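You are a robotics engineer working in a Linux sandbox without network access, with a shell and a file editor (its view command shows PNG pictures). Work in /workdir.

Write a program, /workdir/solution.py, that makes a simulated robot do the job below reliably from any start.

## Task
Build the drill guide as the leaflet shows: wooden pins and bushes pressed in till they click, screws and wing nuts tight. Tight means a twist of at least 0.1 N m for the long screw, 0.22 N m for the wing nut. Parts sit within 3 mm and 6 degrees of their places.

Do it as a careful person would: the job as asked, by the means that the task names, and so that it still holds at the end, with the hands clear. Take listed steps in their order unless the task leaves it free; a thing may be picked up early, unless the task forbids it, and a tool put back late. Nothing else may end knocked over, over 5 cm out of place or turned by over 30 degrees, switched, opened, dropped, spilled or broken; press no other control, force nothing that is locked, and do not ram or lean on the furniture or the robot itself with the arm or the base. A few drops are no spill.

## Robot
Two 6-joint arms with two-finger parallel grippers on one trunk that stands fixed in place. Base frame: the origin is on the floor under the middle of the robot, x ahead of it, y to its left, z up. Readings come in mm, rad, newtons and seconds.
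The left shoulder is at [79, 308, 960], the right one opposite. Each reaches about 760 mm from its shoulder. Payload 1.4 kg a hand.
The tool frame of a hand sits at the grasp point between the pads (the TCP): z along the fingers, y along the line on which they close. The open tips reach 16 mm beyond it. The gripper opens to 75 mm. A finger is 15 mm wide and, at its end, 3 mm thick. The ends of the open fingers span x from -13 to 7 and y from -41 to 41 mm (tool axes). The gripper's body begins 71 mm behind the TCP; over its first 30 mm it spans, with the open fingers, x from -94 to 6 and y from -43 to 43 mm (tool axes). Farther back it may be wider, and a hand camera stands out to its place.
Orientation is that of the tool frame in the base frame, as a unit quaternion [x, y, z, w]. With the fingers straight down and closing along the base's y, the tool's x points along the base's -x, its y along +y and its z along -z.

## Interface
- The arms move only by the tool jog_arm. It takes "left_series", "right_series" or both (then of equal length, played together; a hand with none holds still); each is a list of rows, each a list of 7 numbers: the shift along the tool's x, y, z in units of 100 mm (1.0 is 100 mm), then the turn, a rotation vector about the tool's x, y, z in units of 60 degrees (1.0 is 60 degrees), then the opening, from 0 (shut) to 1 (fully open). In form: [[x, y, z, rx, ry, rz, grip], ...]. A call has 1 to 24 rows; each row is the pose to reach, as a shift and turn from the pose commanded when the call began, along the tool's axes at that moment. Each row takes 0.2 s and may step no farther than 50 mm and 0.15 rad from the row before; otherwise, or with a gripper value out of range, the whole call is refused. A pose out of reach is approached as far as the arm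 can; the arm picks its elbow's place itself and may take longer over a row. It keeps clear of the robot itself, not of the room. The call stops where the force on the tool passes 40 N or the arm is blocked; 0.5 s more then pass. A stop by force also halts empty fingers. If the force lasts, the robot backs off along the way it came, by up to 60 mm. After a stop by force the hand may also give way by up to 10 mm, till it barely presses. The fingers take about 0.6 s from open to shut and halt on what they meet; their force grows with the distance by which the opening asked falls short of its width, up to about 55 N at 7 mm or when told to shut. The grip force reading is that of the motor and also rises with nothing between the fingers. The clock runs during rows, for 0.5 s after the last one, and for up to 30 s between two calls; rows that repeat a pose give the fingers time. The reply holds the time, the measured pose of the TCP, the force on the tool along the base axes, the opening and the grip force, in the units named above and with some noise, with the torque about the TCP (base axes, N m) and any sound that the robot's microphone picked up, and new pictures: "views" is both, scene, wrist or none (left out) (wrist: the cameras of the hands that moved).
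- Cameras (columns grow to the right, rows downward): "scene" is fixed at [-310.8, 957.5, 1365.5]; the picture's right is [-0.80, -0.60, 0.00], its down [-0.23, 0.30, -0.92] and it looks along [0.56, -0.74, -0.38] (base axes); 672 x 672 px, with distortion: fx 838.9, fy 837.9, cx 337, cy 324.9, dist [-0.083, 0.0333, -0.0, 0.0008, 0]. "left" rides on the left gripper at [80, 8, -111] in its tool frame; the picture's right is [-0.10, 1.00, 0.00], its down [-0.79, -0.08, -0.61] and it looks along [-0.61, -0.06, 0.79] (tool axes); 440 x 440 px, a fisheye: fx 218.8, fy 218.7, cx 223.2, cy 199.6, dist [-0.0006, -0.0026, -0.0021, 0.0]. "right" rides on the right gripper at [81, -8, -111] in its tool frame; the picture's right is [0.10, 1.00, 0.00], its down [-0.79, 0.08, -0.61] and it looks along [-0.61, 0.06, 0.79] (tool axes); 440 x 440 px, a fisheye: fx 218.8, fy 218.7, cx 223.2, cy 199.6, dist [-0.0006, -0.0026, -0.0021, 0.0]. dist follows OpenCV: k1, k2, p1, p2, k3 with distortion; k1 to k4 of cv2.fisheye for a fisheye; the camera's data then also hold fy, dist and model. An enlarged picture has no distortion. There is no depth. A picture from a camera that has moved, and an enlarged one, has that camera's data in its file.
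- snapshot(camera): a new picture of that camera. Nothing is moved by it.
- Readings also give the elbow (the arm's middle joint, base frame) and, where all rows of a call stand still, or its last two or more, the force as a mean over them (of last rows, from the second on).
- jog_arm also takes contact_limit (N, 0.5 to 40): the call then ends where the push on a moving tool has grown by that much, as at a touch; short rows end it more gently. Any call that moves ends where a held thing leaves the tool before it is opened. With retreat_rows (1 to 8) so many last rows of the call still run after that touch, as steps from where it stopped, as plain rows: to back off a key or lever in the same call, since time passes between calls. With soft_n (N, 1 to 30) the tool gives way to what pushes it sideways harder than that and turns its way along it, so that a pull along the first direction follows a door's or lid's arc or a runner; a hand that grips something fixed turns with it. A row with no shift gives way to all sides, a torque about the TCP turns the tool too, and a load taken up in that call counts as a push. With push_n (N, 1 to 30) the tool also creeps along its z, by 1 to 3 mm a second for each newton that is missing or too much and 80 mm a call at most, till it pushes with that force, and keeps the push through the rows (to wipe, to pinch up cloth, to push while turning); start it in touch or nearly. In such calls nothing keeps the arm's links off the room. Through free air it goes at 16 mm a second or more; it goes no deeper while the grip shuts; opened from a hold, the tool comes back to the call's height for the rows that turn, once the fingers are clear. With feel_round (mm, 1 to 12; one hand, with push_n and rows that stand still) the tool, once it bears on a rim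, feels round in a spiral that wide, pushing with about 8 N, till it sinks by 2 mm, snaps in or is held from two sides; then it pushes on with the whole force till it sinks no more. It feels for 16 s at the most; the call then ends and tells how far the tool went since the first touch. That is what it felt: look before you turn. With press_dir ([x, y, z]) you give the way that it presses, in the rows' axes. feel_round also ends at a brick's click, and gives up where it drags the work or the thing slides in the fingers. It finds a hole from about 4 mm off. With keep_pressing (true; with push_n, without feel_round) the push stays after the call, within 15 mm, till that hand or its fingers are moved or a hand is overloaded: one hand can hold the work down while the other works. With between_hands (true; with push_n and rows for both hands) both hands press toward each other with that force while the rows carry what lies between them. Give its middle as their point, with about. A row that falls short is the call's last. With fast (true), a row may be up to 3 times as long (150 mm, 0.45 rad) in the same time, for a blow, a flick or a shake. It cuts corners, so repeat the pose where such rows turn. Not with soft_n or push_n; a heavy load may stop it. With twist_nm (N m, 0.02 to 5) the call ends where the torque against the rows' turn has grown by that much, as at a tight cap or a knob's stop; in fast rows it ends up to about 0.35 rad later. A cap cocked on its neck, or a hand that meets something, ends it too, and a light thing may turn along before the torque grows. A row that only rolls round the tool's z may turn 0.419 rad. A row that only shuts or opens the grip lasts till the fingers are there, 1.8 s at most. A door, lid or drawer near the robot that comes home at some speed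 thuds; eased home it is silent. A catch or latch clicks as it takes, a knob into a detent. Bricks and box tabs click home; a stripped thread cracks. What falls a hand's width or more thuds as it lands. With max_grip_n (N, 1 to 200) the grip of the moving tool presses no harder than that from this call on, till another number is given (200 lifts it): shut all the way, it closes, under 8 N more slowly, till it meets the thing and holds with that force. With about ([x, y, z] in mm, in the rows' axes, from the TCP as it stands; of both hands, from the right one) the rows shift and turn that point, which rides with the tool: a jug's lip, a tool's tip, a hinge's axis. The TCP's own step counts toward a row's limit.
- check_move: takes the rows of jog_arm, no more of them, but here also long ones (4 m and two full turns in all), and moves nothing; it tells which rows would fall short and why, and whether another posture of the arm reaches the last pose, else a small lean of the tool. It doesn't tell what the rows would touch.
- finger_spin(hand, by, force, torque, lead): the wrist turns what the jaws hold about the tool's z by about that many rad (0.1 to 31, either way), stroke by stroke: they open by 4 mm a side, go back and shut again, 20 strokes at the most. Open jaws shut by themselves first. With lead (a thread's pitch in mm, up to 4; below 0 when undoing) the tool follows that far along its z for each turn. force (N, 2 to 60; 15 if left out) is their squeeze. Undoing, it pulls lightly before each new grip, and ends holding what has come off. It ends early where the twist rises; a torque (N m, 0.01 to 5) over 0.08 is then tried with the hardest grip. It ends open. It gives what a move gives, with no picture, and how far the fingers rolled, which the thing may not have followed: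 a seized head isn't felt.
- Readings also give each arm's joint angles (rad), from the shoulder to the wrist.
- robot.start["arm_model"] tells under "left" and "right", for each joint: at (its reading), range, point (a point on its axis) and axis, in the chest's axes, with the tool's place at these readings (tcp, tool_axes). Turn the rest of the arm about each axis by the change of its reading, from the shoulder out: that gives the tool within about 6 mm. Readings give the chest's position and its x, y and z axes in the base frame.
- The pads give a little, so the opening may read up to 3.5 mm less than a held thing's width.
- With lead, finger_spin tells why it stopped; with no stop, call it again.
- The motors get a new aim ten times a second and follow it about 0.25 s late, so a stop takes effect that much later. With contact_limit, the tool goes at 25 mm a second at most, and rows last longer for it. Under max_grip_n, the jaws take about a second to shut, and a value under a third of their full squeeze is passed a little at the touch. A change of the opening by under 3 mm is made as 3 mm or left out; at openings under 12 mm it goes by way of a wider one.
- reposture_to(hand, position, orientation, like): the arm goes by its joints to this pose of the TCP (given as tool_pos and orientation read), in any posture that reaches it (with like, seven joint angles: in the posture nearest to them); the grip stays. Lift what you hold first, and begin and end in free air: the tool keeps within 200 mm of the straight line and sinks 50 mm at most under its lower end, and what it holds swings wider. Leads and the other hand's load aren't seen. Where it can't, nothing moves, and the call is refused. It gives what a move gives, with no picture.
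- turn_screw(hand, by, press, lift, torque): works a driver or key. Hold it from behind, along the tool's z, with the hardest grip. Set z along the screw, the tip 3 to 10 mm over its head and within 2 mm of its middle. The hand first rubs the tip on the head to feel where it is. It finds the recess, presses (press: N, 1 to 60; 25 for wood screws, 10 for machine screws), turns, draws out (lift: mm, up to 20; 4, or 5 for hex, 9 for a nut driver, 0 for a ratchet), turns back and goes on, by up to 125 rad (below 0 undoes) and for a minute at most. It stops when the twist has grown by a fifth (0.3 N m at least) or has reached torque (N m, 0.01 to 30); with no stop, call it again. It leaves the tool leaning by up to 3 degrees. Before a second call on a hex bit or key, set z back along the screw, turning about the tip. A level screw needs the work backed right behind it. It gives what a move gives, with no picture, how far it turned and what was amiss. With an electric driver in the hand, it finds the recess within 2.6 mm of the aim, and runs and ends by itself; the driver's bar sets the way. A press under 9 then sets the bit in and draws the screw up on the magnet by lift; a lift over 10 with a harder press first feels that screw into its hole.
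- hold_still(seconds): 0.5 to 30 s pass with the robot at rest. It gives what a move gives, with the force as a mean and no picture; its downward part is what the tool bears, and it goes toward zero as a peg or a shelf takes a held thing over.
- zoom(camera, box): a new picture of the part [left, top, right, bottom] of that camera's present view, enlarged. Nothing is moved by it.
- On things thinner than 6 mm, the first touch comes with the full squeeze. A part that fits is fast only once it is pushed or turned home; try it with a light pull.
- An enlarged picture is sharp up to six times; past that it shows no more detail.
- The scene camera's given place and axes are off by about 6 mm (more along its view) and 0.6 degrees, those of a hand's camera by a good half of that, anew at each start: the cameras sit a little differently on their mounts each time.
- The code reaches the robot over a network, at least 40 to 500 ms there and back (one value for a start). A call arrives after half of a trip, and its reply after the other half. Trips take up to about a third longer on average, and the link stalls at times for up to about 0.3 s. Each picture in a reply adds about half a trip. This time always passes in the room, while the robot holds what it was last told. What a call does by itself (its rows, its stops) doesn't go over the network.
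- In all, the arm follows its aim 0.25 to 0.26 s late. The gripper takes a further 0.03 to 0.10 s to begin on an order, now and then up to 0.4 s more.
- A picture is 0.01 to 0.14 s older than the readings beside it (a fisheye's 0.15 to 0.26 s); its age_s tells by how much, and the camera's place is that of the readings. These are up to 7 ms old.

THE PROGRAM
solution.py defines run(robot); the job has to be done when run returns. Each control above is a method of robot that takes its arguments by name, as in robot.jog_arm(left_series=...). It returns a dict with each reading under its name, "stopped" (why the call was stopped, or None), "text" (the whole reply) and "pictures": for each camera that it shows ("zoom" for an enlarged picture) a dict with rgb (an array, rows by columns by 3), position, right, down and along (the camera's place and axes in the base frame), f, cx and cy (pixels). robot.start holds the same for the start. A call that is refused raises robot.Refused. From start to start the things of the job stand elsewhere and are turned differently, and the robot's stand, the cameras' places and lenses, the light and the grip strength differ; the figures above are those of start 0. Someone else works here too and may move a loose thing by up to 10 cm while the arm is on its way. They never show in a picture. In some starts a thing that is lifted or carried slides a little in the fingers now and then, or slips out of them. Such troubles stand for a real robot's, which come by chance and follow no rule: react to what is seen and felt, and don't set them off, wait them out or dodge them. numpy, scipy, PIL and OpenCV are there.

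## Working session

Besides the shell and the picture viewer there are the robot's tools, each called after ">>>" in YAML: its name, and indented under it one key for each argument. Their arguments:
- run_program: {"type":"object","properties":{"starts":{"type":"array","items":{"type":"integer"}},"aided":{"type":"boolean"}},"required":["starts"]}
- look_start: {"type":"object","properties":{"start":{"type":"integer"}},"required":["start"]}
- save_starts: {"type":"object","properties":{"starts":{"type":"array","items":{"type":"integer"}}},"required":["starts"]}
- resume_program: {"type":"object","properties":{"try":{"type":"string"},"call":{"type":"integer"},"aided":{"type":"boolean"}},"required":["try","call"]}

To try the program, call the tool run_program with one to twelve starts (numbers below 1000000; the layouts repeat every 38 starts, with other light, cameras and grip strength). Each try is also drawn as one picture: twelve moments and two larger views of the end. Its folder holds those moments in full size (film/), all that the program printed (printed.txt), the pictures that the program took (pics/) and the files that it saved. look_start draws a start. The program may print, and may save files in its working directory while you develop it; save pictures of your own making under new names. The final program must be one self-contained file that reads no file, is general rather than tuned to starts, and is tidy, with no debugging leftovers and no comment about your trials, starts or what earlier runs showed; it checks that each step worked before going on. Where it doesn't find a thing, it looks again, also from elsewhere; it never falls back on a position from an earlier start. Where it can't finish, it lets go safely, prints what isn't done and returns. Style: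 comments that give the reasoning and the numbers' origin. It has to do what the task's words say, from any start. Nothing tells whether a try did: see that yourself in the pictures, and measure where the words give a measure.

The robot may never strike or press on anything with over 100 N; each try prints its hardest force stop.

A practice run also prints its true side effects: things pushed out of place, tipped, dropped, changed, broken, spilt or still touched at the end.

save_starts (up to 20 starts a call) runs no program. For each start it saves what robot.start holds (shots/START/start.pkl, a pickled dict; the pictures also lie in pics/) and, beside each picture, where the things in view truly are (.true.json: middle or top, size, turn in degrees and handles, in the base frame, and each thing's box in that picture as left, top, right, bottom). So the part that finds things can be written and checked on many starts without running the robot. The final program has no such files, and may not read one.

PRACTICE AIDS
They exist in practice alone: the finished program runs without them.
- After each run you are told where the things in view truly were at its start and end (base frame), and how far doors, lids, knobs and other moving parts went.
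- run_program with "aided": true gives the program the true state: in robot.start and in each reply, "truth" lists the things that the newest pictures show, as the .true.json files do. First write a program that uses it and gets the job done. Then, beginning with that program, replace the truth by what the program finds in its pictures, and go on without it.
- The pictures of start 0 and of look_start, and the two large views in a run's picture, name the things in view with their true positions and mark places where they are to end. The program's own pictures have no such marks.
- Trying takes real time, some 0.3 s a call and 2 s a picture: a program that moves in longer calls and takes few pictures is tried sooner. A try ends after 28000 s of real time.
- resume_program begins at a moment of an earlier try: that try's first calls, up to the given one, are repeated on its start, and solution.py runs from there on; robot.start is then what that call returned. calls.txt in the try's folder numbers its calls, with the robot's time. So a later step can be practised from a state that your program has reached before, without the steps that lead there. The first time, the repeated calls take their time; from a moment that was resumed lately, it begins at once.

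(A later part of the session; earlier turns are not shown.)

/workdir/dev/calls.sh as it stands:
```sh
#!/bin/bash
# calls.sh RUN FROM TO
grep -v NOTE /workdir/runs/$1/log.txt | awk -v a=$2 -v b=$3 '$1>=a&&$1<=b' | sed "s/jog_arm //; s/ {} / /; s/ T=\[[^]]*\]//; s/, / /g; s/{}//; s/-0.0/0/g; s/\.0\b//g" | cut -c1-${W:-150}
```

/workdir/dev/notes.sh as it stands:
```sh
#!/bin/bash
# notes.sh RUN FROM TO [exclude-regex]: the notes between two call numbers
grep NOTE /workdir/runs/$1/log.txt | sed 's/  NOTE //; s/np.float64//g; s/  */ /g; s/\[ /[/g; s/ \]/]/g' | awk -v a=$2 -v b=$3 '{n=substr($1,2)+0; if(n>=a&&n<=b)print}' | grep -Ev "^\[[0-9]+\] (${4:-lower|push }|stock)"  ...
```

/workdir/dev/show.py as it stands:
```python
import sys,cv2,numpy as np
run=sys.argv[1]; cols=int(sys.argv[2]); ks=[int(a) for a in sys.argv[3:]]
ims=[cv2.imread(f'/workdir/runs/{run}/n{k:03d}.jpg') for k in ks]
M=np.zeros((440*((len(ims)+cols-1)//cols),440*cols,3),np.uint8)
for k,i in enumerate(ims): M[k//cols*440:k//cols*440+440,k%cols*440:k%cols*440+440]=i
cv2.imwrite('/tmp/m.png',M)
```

View /tmp/m.png

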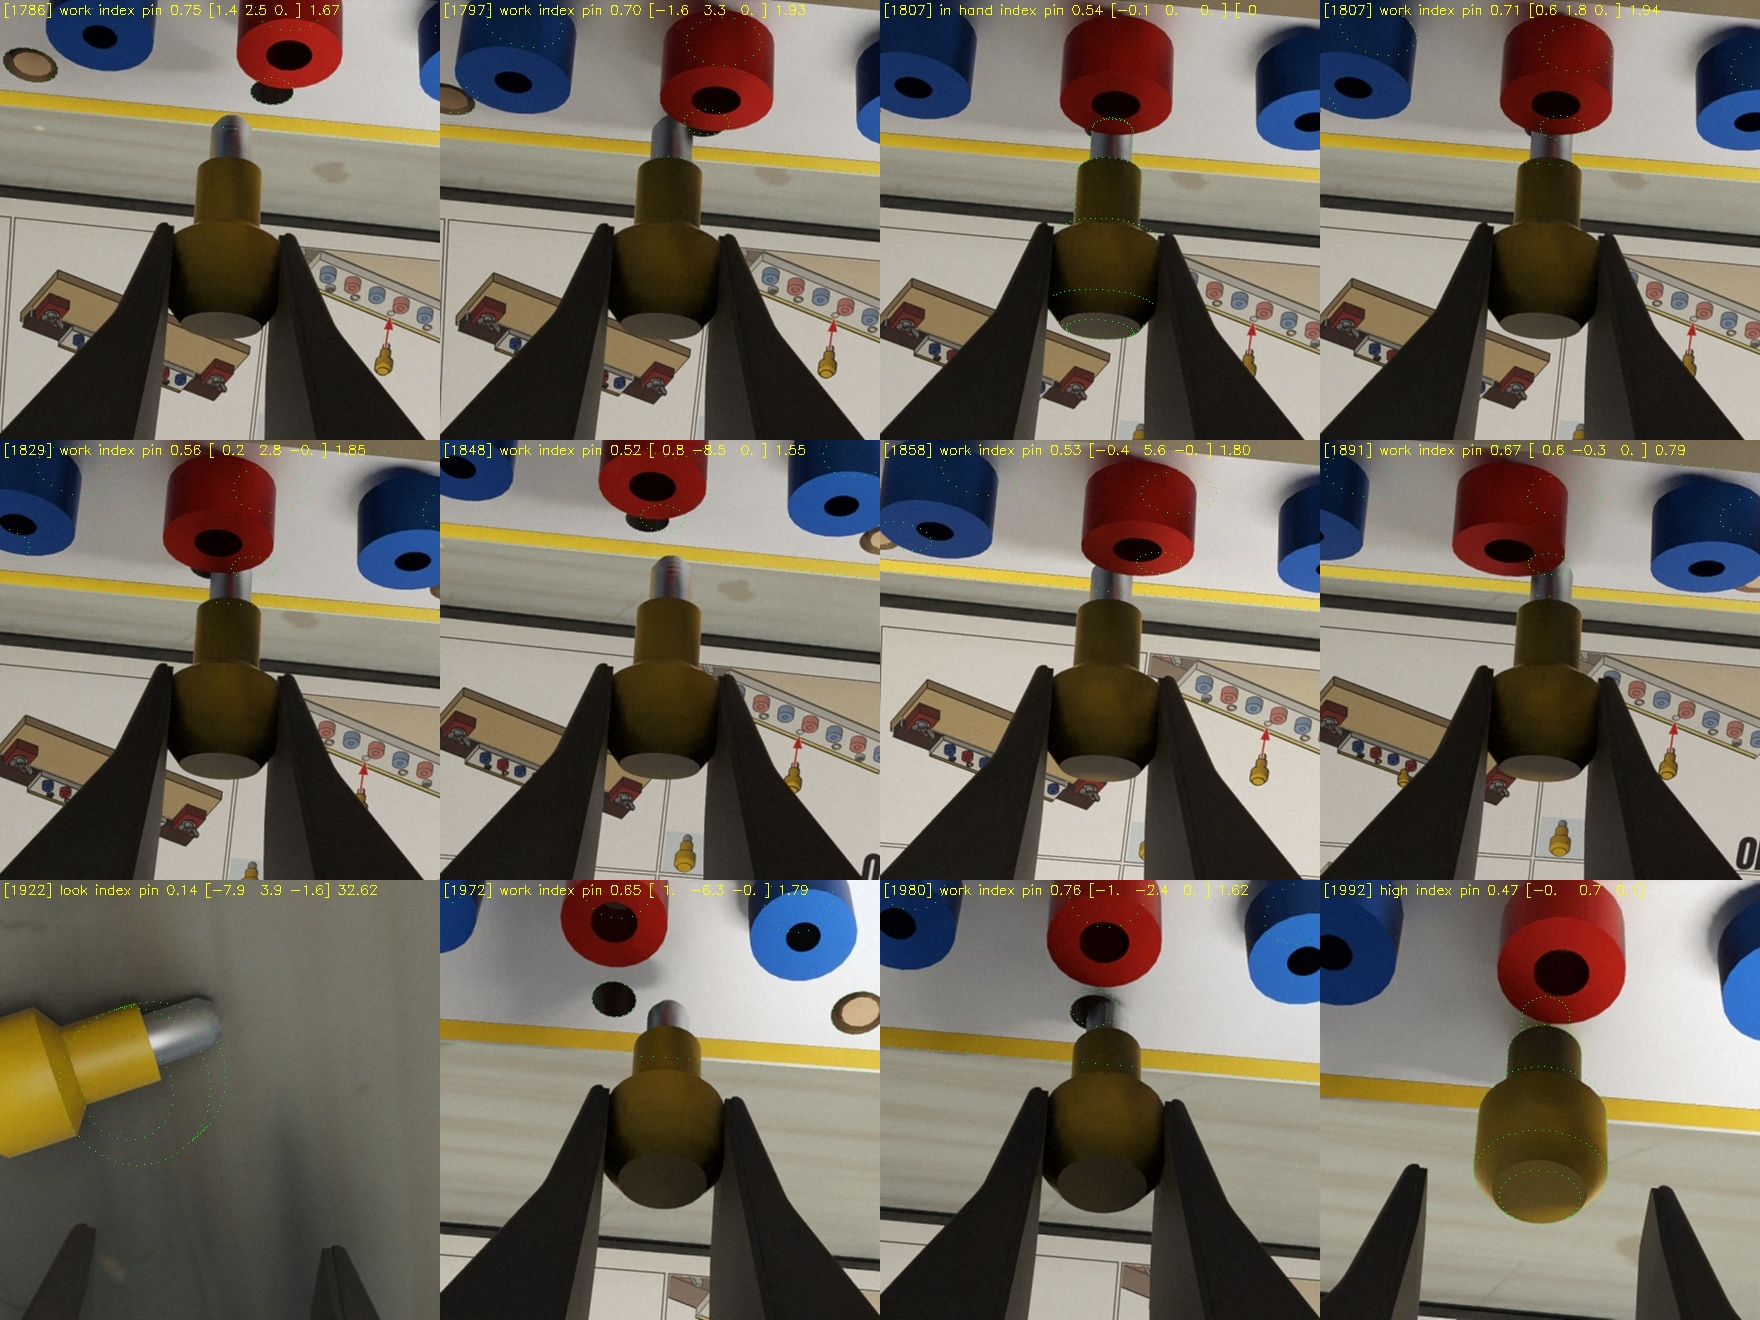

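```bash
cd /workdir && dev/notes.sh 074_start19 1290 1770 'lower|slide' | cut -c1-150 | head -75
```

```text
[1301] hop [-1.3 0.1 -28.8] 28.15 [-0.8 1.2 0.] [0.5 0.9 0.]
[1304] pushed [-2.9 0.8 -29.8] 28.28 #226
[1308] work stop block 0.71 [-1.3 -0.6 0.] -1.81 #227
[1308] high stop block 0.59 [0.9 -0. 1.6] #228
[1313] work stop block 0.54 [0.3 1. 0.] -1.29 #229
[1313] high stop block 0.61 [0.7 0.7 0.3] #230
[1320] push [-0.7 -0.2 -0.1] 2.40
[1321] push [-1.1 0.1 -0.6] 5.80
[1322] push [-1.6 -0.3 -0.9] 11.00
[1323] push [-1.8 -0.2 -1.1] 14.60
[1324] pressed #231
[1327] work stop block 0.58 [-0. 0. 0.] -1.18 #232
[1327] high stop block 0.68 [0.9 0.7 0.2] #233
[1327] DONE 13 stop block t=2390 cpu=105
[1327] plan stop block [584.5 -508.4 752.] 0 [(0.4, 'r', 27, True)]
[1331] look stop block 0.84 [-2.7 -0.6 0.] 0.00 #234
[1342] grip 35.30 36 [-0.3 0.2 0.4] [0.1 0.4 0.5]
[1346] in hand stop block 0.90 [2.1 -0.2 -2.] [-0.6 0.9 -0.2] #235
[1346] work stop block 0.75 [2.5 0. 0.] -0.67 #236
[1352] felt 0.41 3.20
[1354] in hand stop block 0.90 [0. 0. 0.] [0. -0. 0.1] #237
[1354] work stop block 0.80 [1.6 -1.5 0.] -2.52 #238
[1360] hop [1.2 0.5 -0.8] 0.11 [0. 0. 0.] [0.5 0.2 -0.]
[1362] in hand stop block 0.91 [-0. 0. 0.] [0.1 -0. 0.] #239
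[1362] work stop block 0.85 [-0.5 0.6 0.] -2.30 #240
[1373] hop [-1.3 -0.6 -29.3] 28.55 [-0.4 -0.4 -0.] [1.2 0.4 -0.]
[1376] pushed [-1.6 -1.4 -29.8] 27.94 #241
[1380] work stop block 0.46 [4.9 0.6 0.] -1.38 #242
[1380] high stop block 0.50 [-2. 0.1 -0.7] #243
[1380] DONE 14 stop block t=2469 cpu=106
[1380] plan washer [475. -362. 753.] 0 [(8.9, 'r', 33, True), (6.7, 'r', 15, False)]
[1382] look washer 0.84 [-0.5 -0.9 0.] 0.00 #244
[1389] grip 20.70 24 [0.3 0.3 1.1] [-0.1 0.6 0.5]
[1391] TROUBLE the washer has slipped out of the fingers
[1404] look washer 0.77 [4.6 6.2 0.2] 55.59 #245
[1404] plan washer [598. -114.1 805.2] 56 []
[1404] plan washer [598. -114.1 805.2] 56 []
[1406] look washer 0.57 [-2.5 -2.2 -0.4] 52.36 #246
[1411] look washer 0.69 [-0.3 -7.3 -2.6] 33.85 #247
[1413] look washer 0.75 [-0.1 -6.3 0.4] 36.18 #248
[1420] grip 17.60 24 [1.2 0.3 0.7] [-0.8 -0.6 0.6]
[1427] look washer 0.54 [1.4 9.9 -0.1] 35.55 #249
[1429] look washer 0.75 [-2.8 -9.2 0.2] 36.96 #250
[1431] look washer 0.75 [1.1 -4.8 -0.] 36.91 #251
[1438] grip 18.30 24 [0.8 -0.4 1.2] [-0. 0. 0.2]
[1440] TROUBLE the washer could not be taken
[1440] plan washer [475. -422. 753.] 0 [(8.9, 'r', 33, True), (6.7, 'r', 15, False)]
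[1443] look washer 0.83 [-0.6 -1.1 0.] 0.00 #252
[1448] grip 18.30 24 [0.6 0.3 0.6] [-0.4 0.6 0.2]
[1450] plan washer [474.4 -423.1 753.] 0 [(9.7, 'r', 33, True), (5.4, 'r', 9, False)]
[1452] look washer 0.83 [-1.5 0.7 0.] 0.00 #253
[1457] grip 18.30 24 [-0.4 0.7 -0.5] [-0. -0.6 0.7]
[1459] plan washer [472.9 -422.3 753.] 0 [(9.0, 'r', 33, True), (2.8, 'r', 15, False)]
[1461] look washer 0.85 [0.4 1. 0.] 0.00 #254
[1468] grip 18.30 24 [-1.3 0.5 -0.] [0.7 0. 0.3]
[1470] plan washer [473.3 -421.3 753.] 0 [(9.6, 'r', 33, True), (1.0, 'r', 9, False)]
[1472] look washer 0.84 [1. 0.3 -0.] 0.00 #255
[1479] grip 18.30 24 [-0.1 -1.4 0.] [-0.2 0.1 0.1]
[1481] plan washer [474.3 -421. 753.] 0 [(9.1, 'r', 33, True), (-1.2, 'r', 15, False)]
[1483] look washer 0.84 [-1.4 -1.6 0.] 0.00 #256
[1488] grip 18.30 24 [0.6 -0.1 -0.3] [0.2 -0.2 1.1]
[1490] plan washer [472.9 -422.5 753.] 0 [(9.0, 'r', 33, True), (-3.2, 'r', 15, False)]
[1492] look washer 0.81 [1.3 0.6 0.] 0.00 #257
[1499] grip 21.00 24 [0. -0.3 1.3] [1.8 0.7 0.8]
[1503] in hand washer 0.88 [0. -0.1 0.7] [-0.5 -0.3 0.2] #258
[1511] plan washer [440.4 -53.4 743.] 0 [(8.1, 'l', 9, True), (9.7, 'l', 15, False)]
[1516] look washer 0.87 [1.1 -0.9 -0.] 0.08 #259
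[1523] grip 21.30 24 [0.5 0.2 1.3] [0. -0.3 -0.]
[1527] in hand washer 0.90 [-3.4 -1.1 1.] [-0.3 0.3 -0.3] #260
[1527] work washer 0.51 [-8.1 1.3 0.] -0.86 #261
[1527] seek 0.53 0.55 [1.1 0.6 -0.1] -0.21 #262
[1532] felt -1.46 3.30
[1534] in hand washer 0.88 [0.1 0. -0.] [-0. -0. -0.5] #263
[1534] work washer 0.73 [1.1 1. 0.] -1.29 #264
[1540] hop [0.7 0.1 -1.] 0.37 [0. 0. 0.] [0.5 -0.2 -0.]
```

```bash
cd /workdir && W=150 dev/calls.sh 074_start19 1441 1450; W=150 dev/calls.sh 074_start19 1490 1500;  grep -h "grip .* 24 " runs/074_start*/log.txt | awk '{print $4}' | sort | uniq -c; for s in 1 6 7 8 9 10 11 13 15 19; do echo -n "$s: "; grep -E "NOTE .*(plan washer|grip .* 24 )" runs/074_start$s/log.txt | awk '{if($3=="plan"){z=$7; l=$0; sub(/.*\] [0-9]+ /,"",l)} else printf "z%s w%s dz%s | ", z,$4,$8}'; echo; done
```

```text
1441 r n=24 [136.9 -265.2 -31.4 -20.7 11.9 -52.9 34] -> t=2620.9 p=[368.8 -306.4 818.5] F=[2.5 1 -0.2] w=34.3/0.1 {"right joints allow a turn about th
1442 r n=7 [11.1 -16.4 25.4 -1.5 -1.5 -4.6 34] -> t=2623.1 p=[376.8 -320.1 792.6] F=[-2.6 0.7 0.4] w=34.3/0.1 {"right joints allow a turn about the to
1443 zoom r
1444 r n=6 [5.3 -0.5 17.1 0 0 0 34] -> t=2625.8 p=[379.2 -321.7 776.5] F=[-0.3 1.5 0.9] w=34.3/0 {"right joints allow a turn about the tool's z of": [
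1445 r n=3 [-0.1 1.6 0 -0.3 -0.1 0.1 34] -> t=2627.2 p=[378.1 -321.1 775.4] F=[-0.7 0.5 0.3] w=34.3/0.1 {"right joints allow a turn about the tool's z
1446 r n=2 [0.6 0.3 2.9 -0.1 0 0 34] -> t=2628.4 p=[377.7 -321 773.6] F=[-0.3 0.4 1.1] w=34.3/0.1 {"right joints allow a turn about the tool's z of": 
1447 r n=2 [0.6 0 3 0 0 0 34] -> t=2629.7 p=[377.3 -321 769] F=[-0.6 0.3 -0.1] w=34.3/0 {"right joints allow a turn about the tool's z of": [3.316 -0.
1448 r n=3 [0 0 0 0 0 0 18] -> t=2631.2 p=[377 -320.3 768.9] F=[0.9 0.9 0.9] w=18.3/0 {"right joints allow a turn about the tool's z of": [3.316 -0.87
1449 r n=3 [0 0 0 0 0 0 34] -> t=2632.9 p=[377.3 -320.5 769] F=[1.1 0.2 0.2] w=34.3/0 {"right joints allow a turn about the tool's z of": [3.316 -0.87
1450 r n=8 [-5.7 -0.6 -25.5 0.3 -0.2 0.1 34] -> t=2635.3 p=[375.2 -320.3 791] F=[0.1 -0.1 -0.3] w=34.3/0 {"right joints allow a turn about the tool's 
1490 r n=8 [-6.4 -0.8 -25.1 -0.1 0.2 -0.2 34] -> t=2729.5 p=[367.9 -318.5 791.3] F=[0.1 -0.3 -0.2] w=34.3/0.1 {"right joints allow a turn about the to
1491 r n=21 [-1.5 5.6 2.8 -34.6 -2.5 -130.2 34] -> t=2739.1 p=[376.2 -321.5 791.3] F=[1.4 0 -0.3] w=34.3/0.1 {"right joints allow a turn about the too
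1492 zoom r
1493 r n=5 [2.7 -1 17.8 0 0 0 34] -> t=2741.6 p=[378.9 -321.6 775.6] F=[-0.1 -0.1 1.2] w=34.3/0.1 {"right joints allow a turn about the tool's z of": 
1494 r n=3 [0.1 1.8 0 -0.4 0 0.1 34] -> t=2743 p=[377 -320.4 774.5] F=[0.7 -0.2 -0.4] w=34.3/0 {"right joints allow a turn about the tool's z of": [3.
1495 r n=2 [0.5 -0.1 3 0 0 0 34] -> t=2744.2 p=[377.6 -320.7 773.5] F=[1.2 -0.5 0.6] w=34.3/0 {"right joints allow a turn about the tool's z of": [3.1
1496 r n=2 [0.6 0.3 2.9 -0.1 0 0 34] -> t=2745.4 p=[377.3 -320.7 770.4] F=[-0.3 1.2 0.2] w=34.3/0 {"right joints allow a turn about the tool's z of": 
1497 r n=2 [0.1 0.2 1.4 0 0 0 34] -> t=2746.6 p=[377.8 -320.3 768.3] F=[-0.3 -0.2 1.5] w=34.3/0 {"right joints allow a turn about the tool's z of": [3
1498 r n=3 [0 0 0 0 0 0 18] -> t=2748.9 p=[376.2 -320.6 767.2] F=[-1 -0.4 0.6] w=21.2/30.2 {"right joints allow a turn about the tool's z of": [3.142 
1499 r n=3 [0 0 0 0 0 0 0] -> t=2750.3 p=[376.2 -320.9 767.1] F=[-1.5 -0.3 0.2] w=21/50.9 {"right joints allow a turn about the tool's z of": [3.142 -
1500 r n=10 [-5.7 -1 -31.2 0.2 0.1 0.2 0] -> t=2753.1 p=[374.2 -320.7 794.6] F=[-0.6 0.1 -1.7] w=21/50.9 {"right joints allow a turn about the tool's 
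      3 17.10
      3 17.50
      1 17.60
      7 17.90
      2 18.00
      1 18.10
      7 18.30
      4 18.40
      1 20.70
     47 20.80
     41 20.90
      4 21.00
     12 21.10
      1 21.20
      7 21.30
      1 21.40
      1 21.80
      1 21.90
      1 22.60
1: z w21.10 dz0.3] | z-422. w21.10 dz-0.3 | z-478.2 w20.80 dz-0.1 | z743.1] w21.10 dz-0.2 | 
6: z-362. w21.00 dz-0. | z-422. w21.00 dz-0.2] | 
7: z w22.60 dz-0.5 | z-202.7 w18.30 dz-0.9 | z-202. w21.10 dz4.6] | z-500.6 w21.10 dz3.1] | z-422. w21.10 dz-1.3 | 
8: z-362. w20.90 dz0.8] | z-113.5 w20.90 dz-0.6 | z743.1] w21.30 dz0.2] | z743.1] w20.90 dz0.3] | z743.1] w17.90 dz-0.4 | z743.] w20.90 dz0.3] | z743. w20.90 dz0.5] | z743.1] w20.90 dz0.5] | z743.1] w20.90 dz-0.3] | z743. w20.90 dz0.5] | z743.1] w20.90 dz-0.9 | z743.1] w20.90 dz0.1] | z743.1] w20.90 dz1. | z743. w21.30 dz0.6] | z743. w20.90 dz-0.5 | z743. w17.90 dz-0.2] | z743. w20.90 dz0.5] | z743. w20.90 dz-0.8 | z743.1] w21.30 dz0.2] | z743.2] w20.90 dz0.7] | z743.1] w20.90 dz0. | z743. w20.90 dz0.4] | z743. w20.90 dz-0.2] | z743.1] w20.90 dz-0.2] | z743.1] w20.90 dz-0.1] | z743.1] w20.90 dz0.4 | z743.1] w20.90 dz-0.4 | z743.1] w17.10 dz-0.5] | z743. w20.90 dz0.3] | z743.1] w20.90 dz-0.4 | z743.1] w17.10 dz-0.3] | z743. w20.90 dz0.6] | z743.3] w20.90 dz-0.6 | z743.3] w20.90 dz-0.4 | z743.4] w21.30 dz0.2] | z743.4] w17.10 dz-0.5] | z743. w20.90 dz-0.1] | z743.8] w20.90 dz0. | z743.7] w17.90 dz-0.2] | z743. w20.90 dz0.1] | z743.8] w20.90 dz0.8] | z743.8] w20.90 dz0.1] | z743.8] w21.30 dz-0.2] | z743.7] w20.90 dz0.2] | z743.8] w20.90 dz-0. | z743.7] w20.90 dz-0.1 | z743.8] w17.90 dz0.5 | z743. w20.90 dz0.3] | z743.8] w20.90 dz0.6] | 
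9: z-362. w21.30 dz0.8] | z-422. w21.10 dz1.7] | 
10: z-362. w21.10 dz-0.9 | z-422. w21.90 dz-0.2 | 
11: z-362. w21.80 dz-0.2] | z764.2] w21.10 dz0.7] | z764.2] w18.00 dz-0.6] | z764.2] w18.00 dz-0.6] | z764.2] w20.90 dz0.8] | z764.4] w20.90 dz0.8] | z764.2] w17.50 dz1.1 | z764.2] w17.50 dz0.7] | z764.2] w17.50 dz-3.7] | z764.2] w21.40 dz2.2] | z764.2] w21.10 dz1.4] | z764.2] w20.90 dz0.3] | z-422. w21.10 dz0. | 
13: z-362. w18.10 dz-0. | z-362.7 w18.40 dz0.5 | z-361.5 w20.80 dz0.4] | z-201.4 w20.80 dz1. | z-202.1 w20.80 dz0.4 | z-201. w20.80 dz-0.9 | z-200.7 w20.80 dz0.4 | z-199.7 w20.80 dz-0.5] | z-200.9 w20.80 dz1.2 | z-200.1 w20.80 dz-0.4] | z-200.8 w20.80 dz0.3 | z-201.2 w20.80 dz1.2 | z-200. w20.80 dz0.3 | z-200.1 w20.80 dz-0.3] | z-201.4 w20.80 dz-0.3] | z-199.9 w20.80 dz0.3] | z-200.5 w20.80 dz-0.2] | z-200.6 w20.80 dz-0.1] | z-200.7 w20.80 dz1.3 | z-200. w20.80 dz0.5 | z-199.7 w20.80 dz1.1 | z-200.4 w20.80 dz-0.1 | z-200.1 w20.80 dz0.4 | z-200.9 w20.80 dz-0.3] | z-200.1 w20.80 dz-0. | z-199.5 w20.80 dz-0.8 | z-200.4 w20.80 dz-0.2] | z-200.3 w20.80 dz0.1] | z-200.4 w20.80 dz1.1 | z-200. w20.80 dz0.4 | z-201.2 w20.80 dz0.3 | z-201.3 w20.80 dz0.2] | z-199.9 w20.80 dz0.1 | z-199.8 w20.80 dz0.3 | z-199.5 w20.80 dz-0.5] | z-200.5 w20.80 dz-0.1 | z-199.8 w20.80 dz0.9 | z-198.9 w20.80 dz-0.3 | z-198.9 w20.80 dz0.1] | z-200.5 w20.80 dz0.1 | z-200.1 w20.80 dz0.6 | z-200.4 w20.80 dz0. | z-199.4 w20.80 dz1.2 | z-200.7 w20.80 dz0.1] | z-198.8 w20.80 dz-0.1 | z-199.2 w20.80 dz-0.2 | z-199.3 w20.80 dz0.8 | z-200.3 w20.80 dz0.6 | 
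15: z w21.00 dz-0.2] | z-422. w20.90 dz0.9] | z743. w21.10 dz1.3] | z-502.5 w21.20 dz-0.2 | 
19: z-362. w20.70 dz1.1] | z-114.1 w17.60 dz0.7] | z-114.1 w18.30 dz-0.4 | z-422. w18.30 dz0.6] | z-423.1 w18.30 dz-0.5] | z-422.3 w18.30 dz-0. | z-421.3 w18.30 dz0. | z-421. w18.30 dz-0.1 | z-422.5 w21.00 dz-0.3 | z743. w21.30 dz1.3] | z-126.1 w17.90 dz-0.4 | z-124.1 w17.90 dz-0.5 | z-118.6 w17.90 dz-0.2 | z804.9] w18.40 dz0.2] | z804.9] w18.40 dz-0.1] | z804.9] w18.40 dz1. | 
```

```bash
cd /workdir && python dev/show.py 074_start19 4 244 245 248 251 252 253 257 258
```

```text
(no output)
```

View /tmp/m.png

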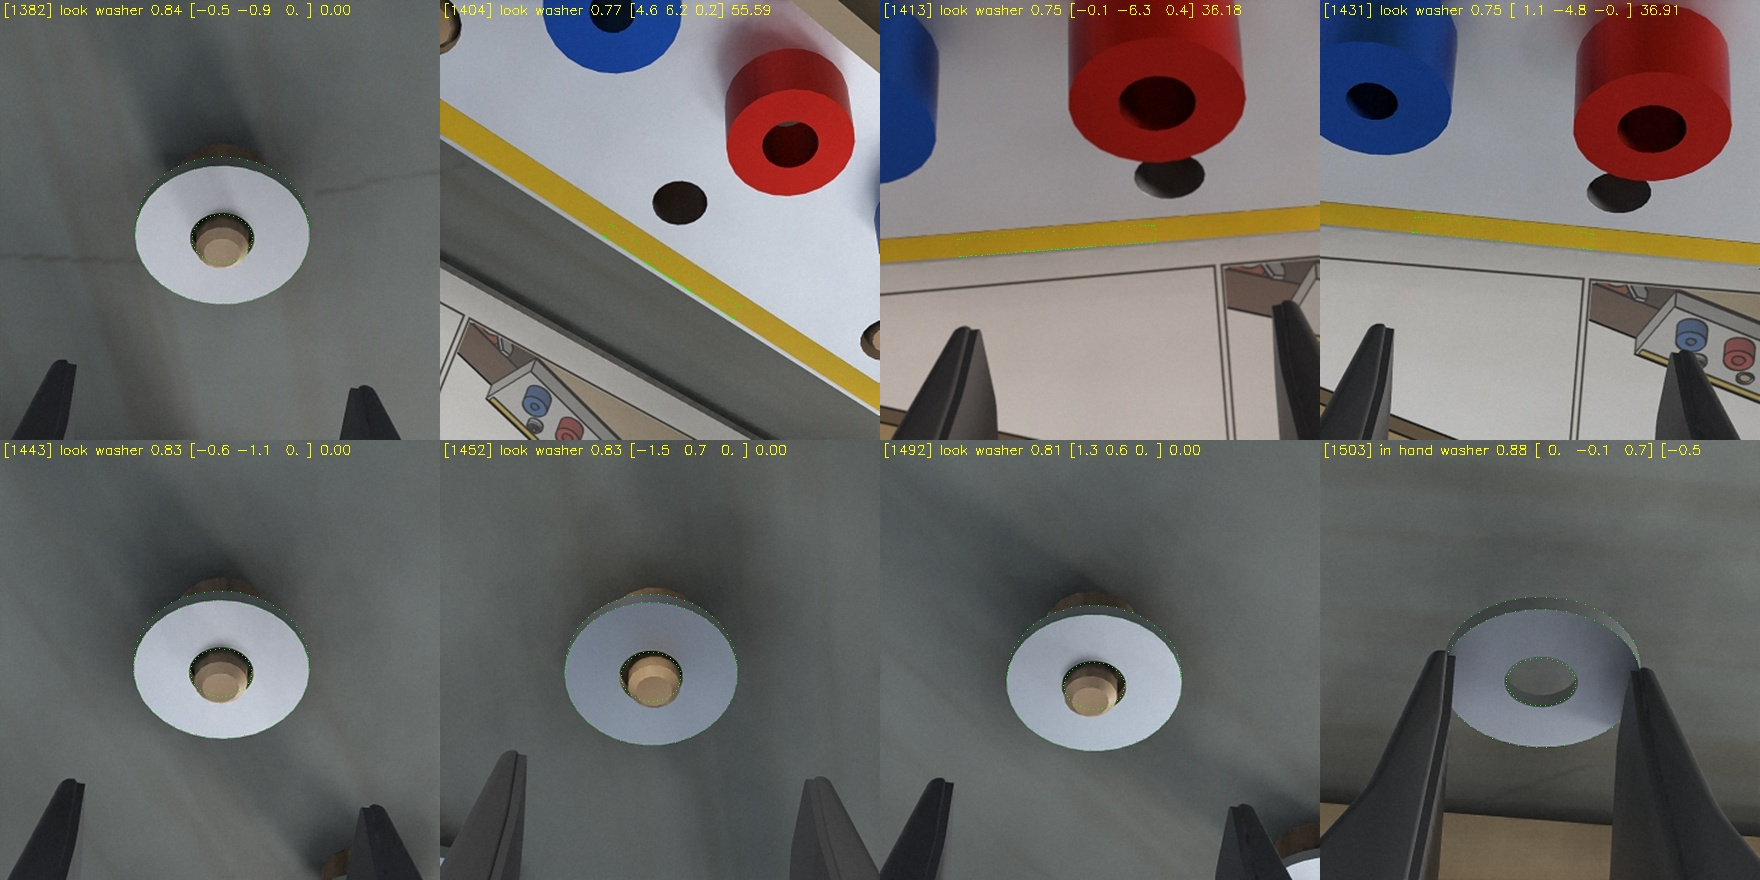

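```bash
cd /workdir && dev/notes.sh 074_start8 1960 2130 'slide' | cut -c1-130 | head -64; W=130 dev/calls.sh 074_start8 2020 2036
```

```text
[1961] lower [-0.3 0.5 -4.8] 0.00
[1962] lower [0.9 0.2 -1.] 0.05
[1963] lower [0.9 -0.1 0.2] 0.60
[1965] grip 20.90 24 [0.2 -0.9 0.2] [0.7 0.5 -0.2]
[1968] in hand washer 0.81 [-0.7 0.1 1.9] [0.3 -0. 0.1] #302
[1969] lower [-2.2 2.5 -6.8] 0.00
[1970] lower [0. 1.4 -3.9] -0.50
[1971] lower [0.8 0.9 -1.7] 1.70
[1972] lower [0.6 0.7 -1.7] 2.60
[1975] plan washer [438.9 96.3 743.1] 0 [(36.7, 'l', 15, False)]
[1977] look washer 0.81 [1.3 0.2 -0.1] 0.02 #303
[1983] lower [-1. 0.3 -6.] 0.00
[1984] lower [0.1 -0.7 -3.5] -0.20
[1985] lower [-0.4 -0.5 -0.] 0.00
[1987] grip 20.90 24 [-0.6 0. 0.1] [0.3 0.1 0.4]
[1990] in hand washer 0.84 [-1.3 0. 1.8] [-0.1 0.3 -0.1] #304
[1991] lower [-0.8 1.8 -7.3] 0.00
[1992] lower [-1.1 1.7 -5.] 0.15
[1993] lower [0.4 0.9 -1.5] 0.00
[1994] lower [0.4 1. -1.4] 2.00
[1995] lower [0.3 0.4 -1.3] 0.70
[1996] lower [0.6 1. -1.] 4.60
[1999] TROUBLE the washer could not be taken
[1999] plan washer [439.2 96. 743.1] 0 [(6.7, 'l', 15, False)]
[2001] look washer 0.79 [0.9 0.7 -0.1] 0.00 #305
[2005] lower [0.3 -0.4 -6.5] 0.00
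[2006] lower [0.5 -1.3 -2.8] -0.05
[2007] lower [0.8 -0.7 -0.3] -0.20
[2009] grip 20.90 24 [0.3 1. -0.4] [-0.7 -0.3 0.2]
[2012] in hand washer 0.82 [-2.2 0. 1.6] [-0.9 -0. 0.2] #306
[2013] lower [1.7 0.9 -6.2] 0.00
[2014] lower [0.5 0.2 -3.7] 0.35
[2016] TROUBLE the washer has slipped out of the fingers
[2028] look washer 0.78 [0.5 1.6 -0.] 0.00 #307
[2028] plan washer [441.6 105.1 743.] 0 [(6.7, 'l', 15, False)]
[2030] look washer 0.80 [0.4 1. 0.] 0.06 #308
[2033] lower [0.5 -0.2 -6.5] 0.00
[2034] lower [0.6 -0.7 -4.7] 0.55
[2035] lower [2.3 -1.7 -0.1] 1.90
[2038] grip 21.30 24 [0.4 0.3 0.6] [0.1 -0.4 -0.2]
[2041] in hand washer 0.82 [-0.4 0.1 2.2] [2.3 0.2 -0.3] #309
[2042] lower [-1.3 0.4 -7.] 0.00
[2043] lower [-0.7 -0. -5.1] -0.20
[2044] lower [0.1 -0.4 -2.7] 1.10
[2045] lower [0.3 0.1 -2.5] 1.90
[2046] lower [0.3 -0. -2.5] 3.00
[2049] plan washer [440.3 96.7 743.] 0 [(9.7, 'l', 15, False)]
[2051] look washer 0.80 [1.2 1.6 -0.] 0.05 #310
[2053] lower [-0.3 0.2 -5.6] 0.00
[2054] lower [0.4 0.1 -4.3] 0.10
[2055] lower [-0.1 0.1 -1.6] -0.60
[2056] lower [-0.2 0.5 0.6] 0.80
[2058] grip 20.90 24 [0.4 -0.5 0.5] [0.1 0.5 0.1]
[2061] in hand washer 0.81 [-1. 0.1 1.5] [0.1 0.1 -0.2] #311
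[2062] lower [-1.7 -0.6 -7.2] 0.00
[2063] lower [-1.1 -0. -3.] -0.05
[2064] lower [-0.9 0.6 -1.6] 0.10
[2065] lower [-0.8 0.7 -1.2] 0.70
[2066] lower [-0.9 0.4 -1.2] 2.70
[2069] plan washer [441.2 97.5 743.] 0 [(12.7, 'l', 15, False)]
[2071] look washer 0.85 [0.1 -1.4 0.] 0.24 #312
[2074] lower [0.3 0.1 -5.1] 0.00
[2075] lower [-0.5 0.6 -3.3] 0.45
[2076] lower [-0. 0.9 -0.5] 0.80
2020 snapshot l
2021 l n=8 [-22.1 88.7 3.1 -2.3 -0.2 -11.8 75] -> t=3327.6 p=[484.6 217.3 854.5] F=[-3.4 0.7 -0.1] w=74.9/0.1 {"left joints allow 
2022 snapshot l
2023 l n=13 [-63.6 -63.2 7.7 1.5 -2 6.6 75] -> t=3331.1 p=[538.4 148.9 858.3] F=[-3.2 1.9 -0.7] w=74.9/0.1 {"left joints allow a t
2024 snapshot l
2025 l n=6 [34.9 -91.9 -2.8 2.2 2 10.9 75] -> t=3333.2 p=[481 70 851.4] F=[-0.5 -0.8 -0.1] w=74.9/0 {"left joints allow a turn abo
2026 snapshot l
2027 l n=13 [77 58.8 8.2 -1.5 0.1 -7.5 75] -> t=3340.1 p=[440.4 150 828] F=[1.4 -1.2 0] w=74.9/0 {"left joints allow a turn about 
2028 zoom l
2029 l n=12 [6.7 3.5 47.1 -12.9 -5.2 -59.2 34] -> t=3344 p=[444.9 151.7 786.1] F=[0.1 0 0.2] w=34.2/0.1 {"left joints allow a turn
2030 zoom l
2031 l n=6 [3.8 0.9 17.7 0.1 0 0 34] -> t=3346.3 p=[446.3 152.9 768.3] F=[-0.1 0.1 0.2] w=34.2/0 {"left joints allow a turn about 
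2032 l n=3 [0.1 2.5 -0.1 -0.5 0 0.2 34] -> t=3347.6 p=[445.7 154.3 767.4] F=[1.4 -0.4 0.5] w=34.2/0 {"left joints allow a turn abo
2033 l n=3 [0.6 1.3 -0.2 -0.3 0.1 0.1 34] -> t=3348.8 p=[443.6 155.2 766.7] F=[1.3 -0.8 0] w=34.2/0 {"left joints allow a turn abo
2034 l n=2 [0.6 -0.3 2.9 0.1 0 0 34] -> t=3349.9 p=[443.5 155.7 764.9] F=[-0.6 -0.3 1.1] w=34.2/0.1 {"left joints allow a turn abo
2035 l n=2 [0.8 -0.6 2.9 0.1 0 0 34] -> t=3350.9 p=[441.7 156.7 760.3] F=[-5.7 0.9 3] w=34.2/0 {"left joints allow a turn about th
2036 l n=3 [-0.4 -2.5 0.2 0.5 -0.1 -0.2 34] -> t=3352.4 p=[443.7 155 759.6] F=[-5.9 1 1.1] w=34.2/0.1 {"left joints allow a turn a
```

```bash
cd /workdir && dev/notes.sh 074_start13 2200 2330 'slide|lower' | cut -c1-130 | head -44; for s in 1 7 15 19; do grep -B12 -A3 -E "NOTE .*grip 21.[123]0 24" runs/074_start$s/log.txt | grep -E "NOTE" | grep -E "plan|grip|in hand" | cut -c1-140 | head -0; grep -E "NOTE .*(plan washer .*74[34]|grip .* 24 |in hand washer)" runs/074_start$s/log.txt | grep -A2 "plan" | cut -c8-140; done
```

```text
[2204] grip 20.80 24 [-0.1 -0.7 -0.4] [0.3 1.4 0.2]
[2207] in hand washer 0.88 [-0.1 0. 1.3] [0. -0.7 0.2] #362
[2218] plan washer [463.6 -200.8 743.2] 1 [(35.8, 'r', -21, False)]
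[2220] look washer 0.92 [-1.3 1.1 -0.1] 0.07 #363
[2228] grip 20.80 24 [0.3 0.3 -0.3] [0.3 -0.1 0.1]
[2231] in hand washer 0.87 [-0. -0.9 1.2] [-0.1 -0.7 0.] #364
[2240] plan washer [464.3 -201.2 743.1] 1 [(39.0, 'r', -21, False)]
[2242] look washer 0.91 [-0.6 -0.4 -0.1] 0.00 #365
[2250] grip 20.80 24 [0.2 1.2 -0.3] [0.4 -0.4 0.]
[2253] in hand washer 0.89 [-0. -0.3 1.1] [-0.1 -0.5 0.] #366
[2264] TROUBLE the washer could not be taken
[2264] plan washer [464.4 -200. 743.1] 0 [(12.0, 'r', -21, False)]
[2266] look washer 0.92 [-1.5 1. 0.] 0.38 #367
[2272] grip 20.80 24 [0.5 0.3 -0.4] [-0.2 -1. 0.5]
[2275] in hand washer 0.89 [-0. 0.1 1.5] [-0. -0.6 -0.] #368
[2286] plan washer [464.3 -200.1 743.1] 1 [(15.0, 'r', -21, False)]
[2288] look washer 0.92 [-1.2 0.5 -0.1] 0.06 #369
[2295] grip 20.80 24 [-0.8 0.5 -0.3] [1.1 0.5 -0.1]
[2298] in hand washer 0.88 [-0.1 -0.8 1.1] [-0. -0.6 -0.1] #370
[2305] plan washer [463.2 -201.4 743.2] 1 [(17.9, 'r', -21, False)]
[2307] look washer 0.91 [-0.9 -0.4 -0.2] 0.07 #371
[2318] grip 20.80 24 [-0. -0. -0.3] [-0.2 0.1 -0.2]
[2321] in hand washer 0.88 [-0. -0.7 1.] [-0.1 -0.6 -0.2] #372
[1455] plan washer [ 443.7 -478.2  743.1] 0 [(7.3, 'r', 9, True), (6.7, 'r', 15, False)]
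[1464] grip 20.80 24 [ 0.6 -0.1  0.1] [-1.3  0.1  0.4]
[1467] in hand washer 0.78 [-0.1  0.   1.8] [ 0.8  0.4 -0.1] #239
[1474] plan washer [439.7 -77.  743.1] 0 [(7.3, 'r', 9, True), (9.7, 'r', 15, False)]
[1483] grip 21.10 24 [ 0.4 -0.2  0.5] [-1.   0.7  0.3]
[1487] in hand washer 0.85 [-1.8  0.5  1.6] [0.2 0.7 0.1] #241
[1355] plan washer [ 593.4 -202.7  743. ] 0 [(7.5, 'r', 15, True), (7.3, 'r', 15, False)]
[1362] grip 18.30 24 [ 0.2 -0.9  1.2] [-0.4  0.1 -0.1]
[1364] plan washer [ 595.8 -202.   743. ] 0 [(8.3, 'r', 3, True), (6.5, 'r', 3, False)]
[1378] grip 21.10 24 [-0.5  0.2  4.6] [ 0.2 -0.7 -0.3]
[1382] in hand washer 0.64 [-0.4  0.1 -1.4] [-0.4  0.1 -0.2] #215
[1390] plan washer [ 440.2 -500.6  743.2] 1 [(6.8, 'r', 9, True), (9.8, 'r', 15, False)]
[1400] grip 21.10 24 [-1.2  0.5  3.1] [ 0.6 -0.9 -0.1]
[1405] in hand washer 0.81 [-0.3  0.   0.2] [ 0.1  1.1 -0.2] #217
[1947] plan washer [440.9  -2.7 743. ] 0 [(7.6, 'l', 9, True), (9.7, 'l', 15, False)]
[1964] grip 21.10 24 [0.5 0.1 1.3] [-0.5 -0.6  0.2]
[1968] in hand washer 0.85 [-1.1  0.1  1.5] [-0.   0.1 -0. ] #279

[2000] plan washer [ 467.4 -502.5  743.1] 0 [(6.5, 'r', 9, True), (6.7, 'r', 15, False)]
[2012] grip 21.20 24 [ 0.2 -0.2  2.6] [0.2 0.2 0.1]
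[2016] in hand washer 0.87 [ 0.2 -0.1  0.1] [-0.5  0.2  0.2] #289
[1511] plan washer [440.4 -53.4 743. ] 0 [(8.1, 'l', 9, True), (9.7, 'l', 15, False)]
[1523] grip 21.30 24 [0.5 0.2 1.3] [ 0.  -0.3 -0. ]
[1527] in hand washer 0.90 [-3.4 -1.1  1. ] [-0.3  0.3 -0.3] #260
```

```bash
cd /workdir && grep NOTE runs/074_start8/log.txt | awk '/DONE 12/{f=1} f' | grep -v -E "lower|in hand" | cut -c8-140 | head -72
```

```text
[1536] DONE 12 blue bush t=2605 cpu=141
[1536] plan stop block [ 389.7 -403.1  752.2] 0 [(0.1, 'r', 21, True)]
[1538] look stop block 0.88 [-0.4 -0.7  0. ] 0.47 #232
[1545] grip 35.30 36 [0.9 0.4 0.5] [ 0.2  0.4 -0.2]
[1550] work stop block 0.74 [1.5 3.2 0. ] 0.86 #234
[1558] felt 0.84 5.40
[1560] work stop block 0.92 [ 1.7 -3.   0. ] 0.60 #236
[1567] hop [ 1.6 -0.  -0.4] -0.20 [0. 0. 0.] [ 0.4  0.3 -0. ]
[1569] work stop block 0.87 [-0.1  0.6  0. ] 0.54 #238
[1575] hop [ -1.1  -0.7 -10.1] 9.22 [-0.4  0.   0. ] [ 1.3  0.3 -0. ]
[1579] pushed [ -3.4  -0.4 -12.5] 10.62 #239
[1583] work stop block 0.44 [3.1 1.  0. ] 0.63 #240
[1583] high stop block 0.53 [-0.2  0.3 14.3] #241
[1588] work stop block 0.75 [-4.5 -2.   0. ] 0.35 #242
[1588] high stop block 0.43 [ 0.6 -0.5 15.8] #243
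[1598] push [-0.5  0.3  1.8] 3.20
[1599] push [-1.2 -0.3  0.7] 5.70
[1600] push [-1.2 -0.1 -0.3] 10.10
[1601] push [-1.4  0.8 -1.1] 13.90
[1602] pressed #244
[1605] work stop block 0.77 [0.3 1.1 0. ] 0.50 #245
[1605] high stop block 0.27 [ 0.6 -0.1 14.1] #246
[1605] TROUBLE the stop block is not home
[1607] work stop block 0.81 [ 2.  -0.1  0. ] 0.60 #247
[1607] high stop block 0.54 [ 0.2 -0.3 15.7] #248
[1609] work stop block 0.77 [-1.7  1.1  0. ] 0.58 #249
[1609] high stop block 0.28 [ 0.6 -0.2 14.1] #250
[1619] push [-0.4  0.2  1.3] 3.20
[1620] push [-1.4 -0.1  0.6] 6.70
[1621] push [-1.3  0.7 -0.7] 10.30
[1622] push [-2.3 -0.1 -1.4] 15.40
[1623] push [-1.9  1.1 -2.6] 18.80
[1624] push [-2.2  1.3 -3.1] 20.60
[1625] pressed #251
[1628] work stop block 0.77 [-0.1 -0.1  0. ] 0.56 #252
[1628] high stop block 0.29 [ 0.7 -0.2 14.2] #253
[1628] TROUBLE the stop block is not home
[1628] plan stop block [467.5  18.5 788.7] 3 [(0.0, 'l', 15, True)]
[1630] look stop block 0.23 [  4.4   3.7 -15.7] 0.00 #254
[1630] TROUBLE the stop block is not where it was seen
[1641] seek 0.47 0.47 [ 1.3 -1.5 -0.1] 0.72 #255
[1646] work stop block 0.57 [ 0.9 -1.5  0. ] 0.46 #256
[1646] high stop block 0.52 [ 0.2 -0.3 16.1] #257
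[1648] work stop block 0.86 [-0.2 -0.1  0. ] 0.49 #258
[1648] high stop block 0.52 [ 0.2 -0.3 15.9] #259
[1650] work stop block 0.77 [-0.9  0.9  0. ] 0.50 #260
[1650] high stop block 0.28 [ 0.5 -0.1 14. ] #261
[1660] push [-0.6 -0.5  1.9] 3.10
[1661] push [-0.9 -0.6  1.5] 7.50
[1662] push [-1.5 -0.5  0. ] 10.80
[1663] push [-1.5 -0.7 -0.5] 13.20
[1664] pressed #262
[1667] work stop block 0.76 [ 0.1 -0.1  0. ] 0.53 #263
[1667] high stop block 0.37 [ 0.7 -0.4 15.6] #264
[1667] TROUBLE the stop block is not home
[1670] work stop block 0.82 [1.6 0.2 0. ] 0.60 #265
[1670] high stop block 0.60 [ 0.2 -0.4 16.4] #266
[1672] work stop block 0.76 [-1.5 -0.1  0. ] 0.51 #267
[1672] high stop block 0.41 [ 0.8 -0.6 16. ] #268
[1679] push [ 0.3 -0.7  1.3] 2.40
[1680] push [-0.1 -0.7  0.2] 6.80
[1681] push [-0.5 -0.7 -0.6] 9.90
[1682] push [-0.6 -0.6 -1.1] 13.90
[1683] push [-0.9 -0.3 -1.7] 17.10
[1684] push [-2.3  0.6 -3.8] 21.80
[1685] pressed #269
[1688] work stop block 0.74 [0.5 0.7 0. ] 0.60 #270
[1688] high stop block 0.39 [ 0.7 -0.7 15.8] #271
[1688] TROUBLE the stop block is not home
[1688] FAILED 13 stop block
[1688] plan stop block [ 439.5 -502.2  752. ] 0 [(0.0, 'r', 15, True)]
[1692] look stop block 0.84 [-1.  -0.5  0. ] 0.00 #272
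```

```bash
cd /workdir && python dev/show.py 074_start8 4 237 239 241 243 244 248 251 254 257 261 266 269
```

```text
(no output)
```

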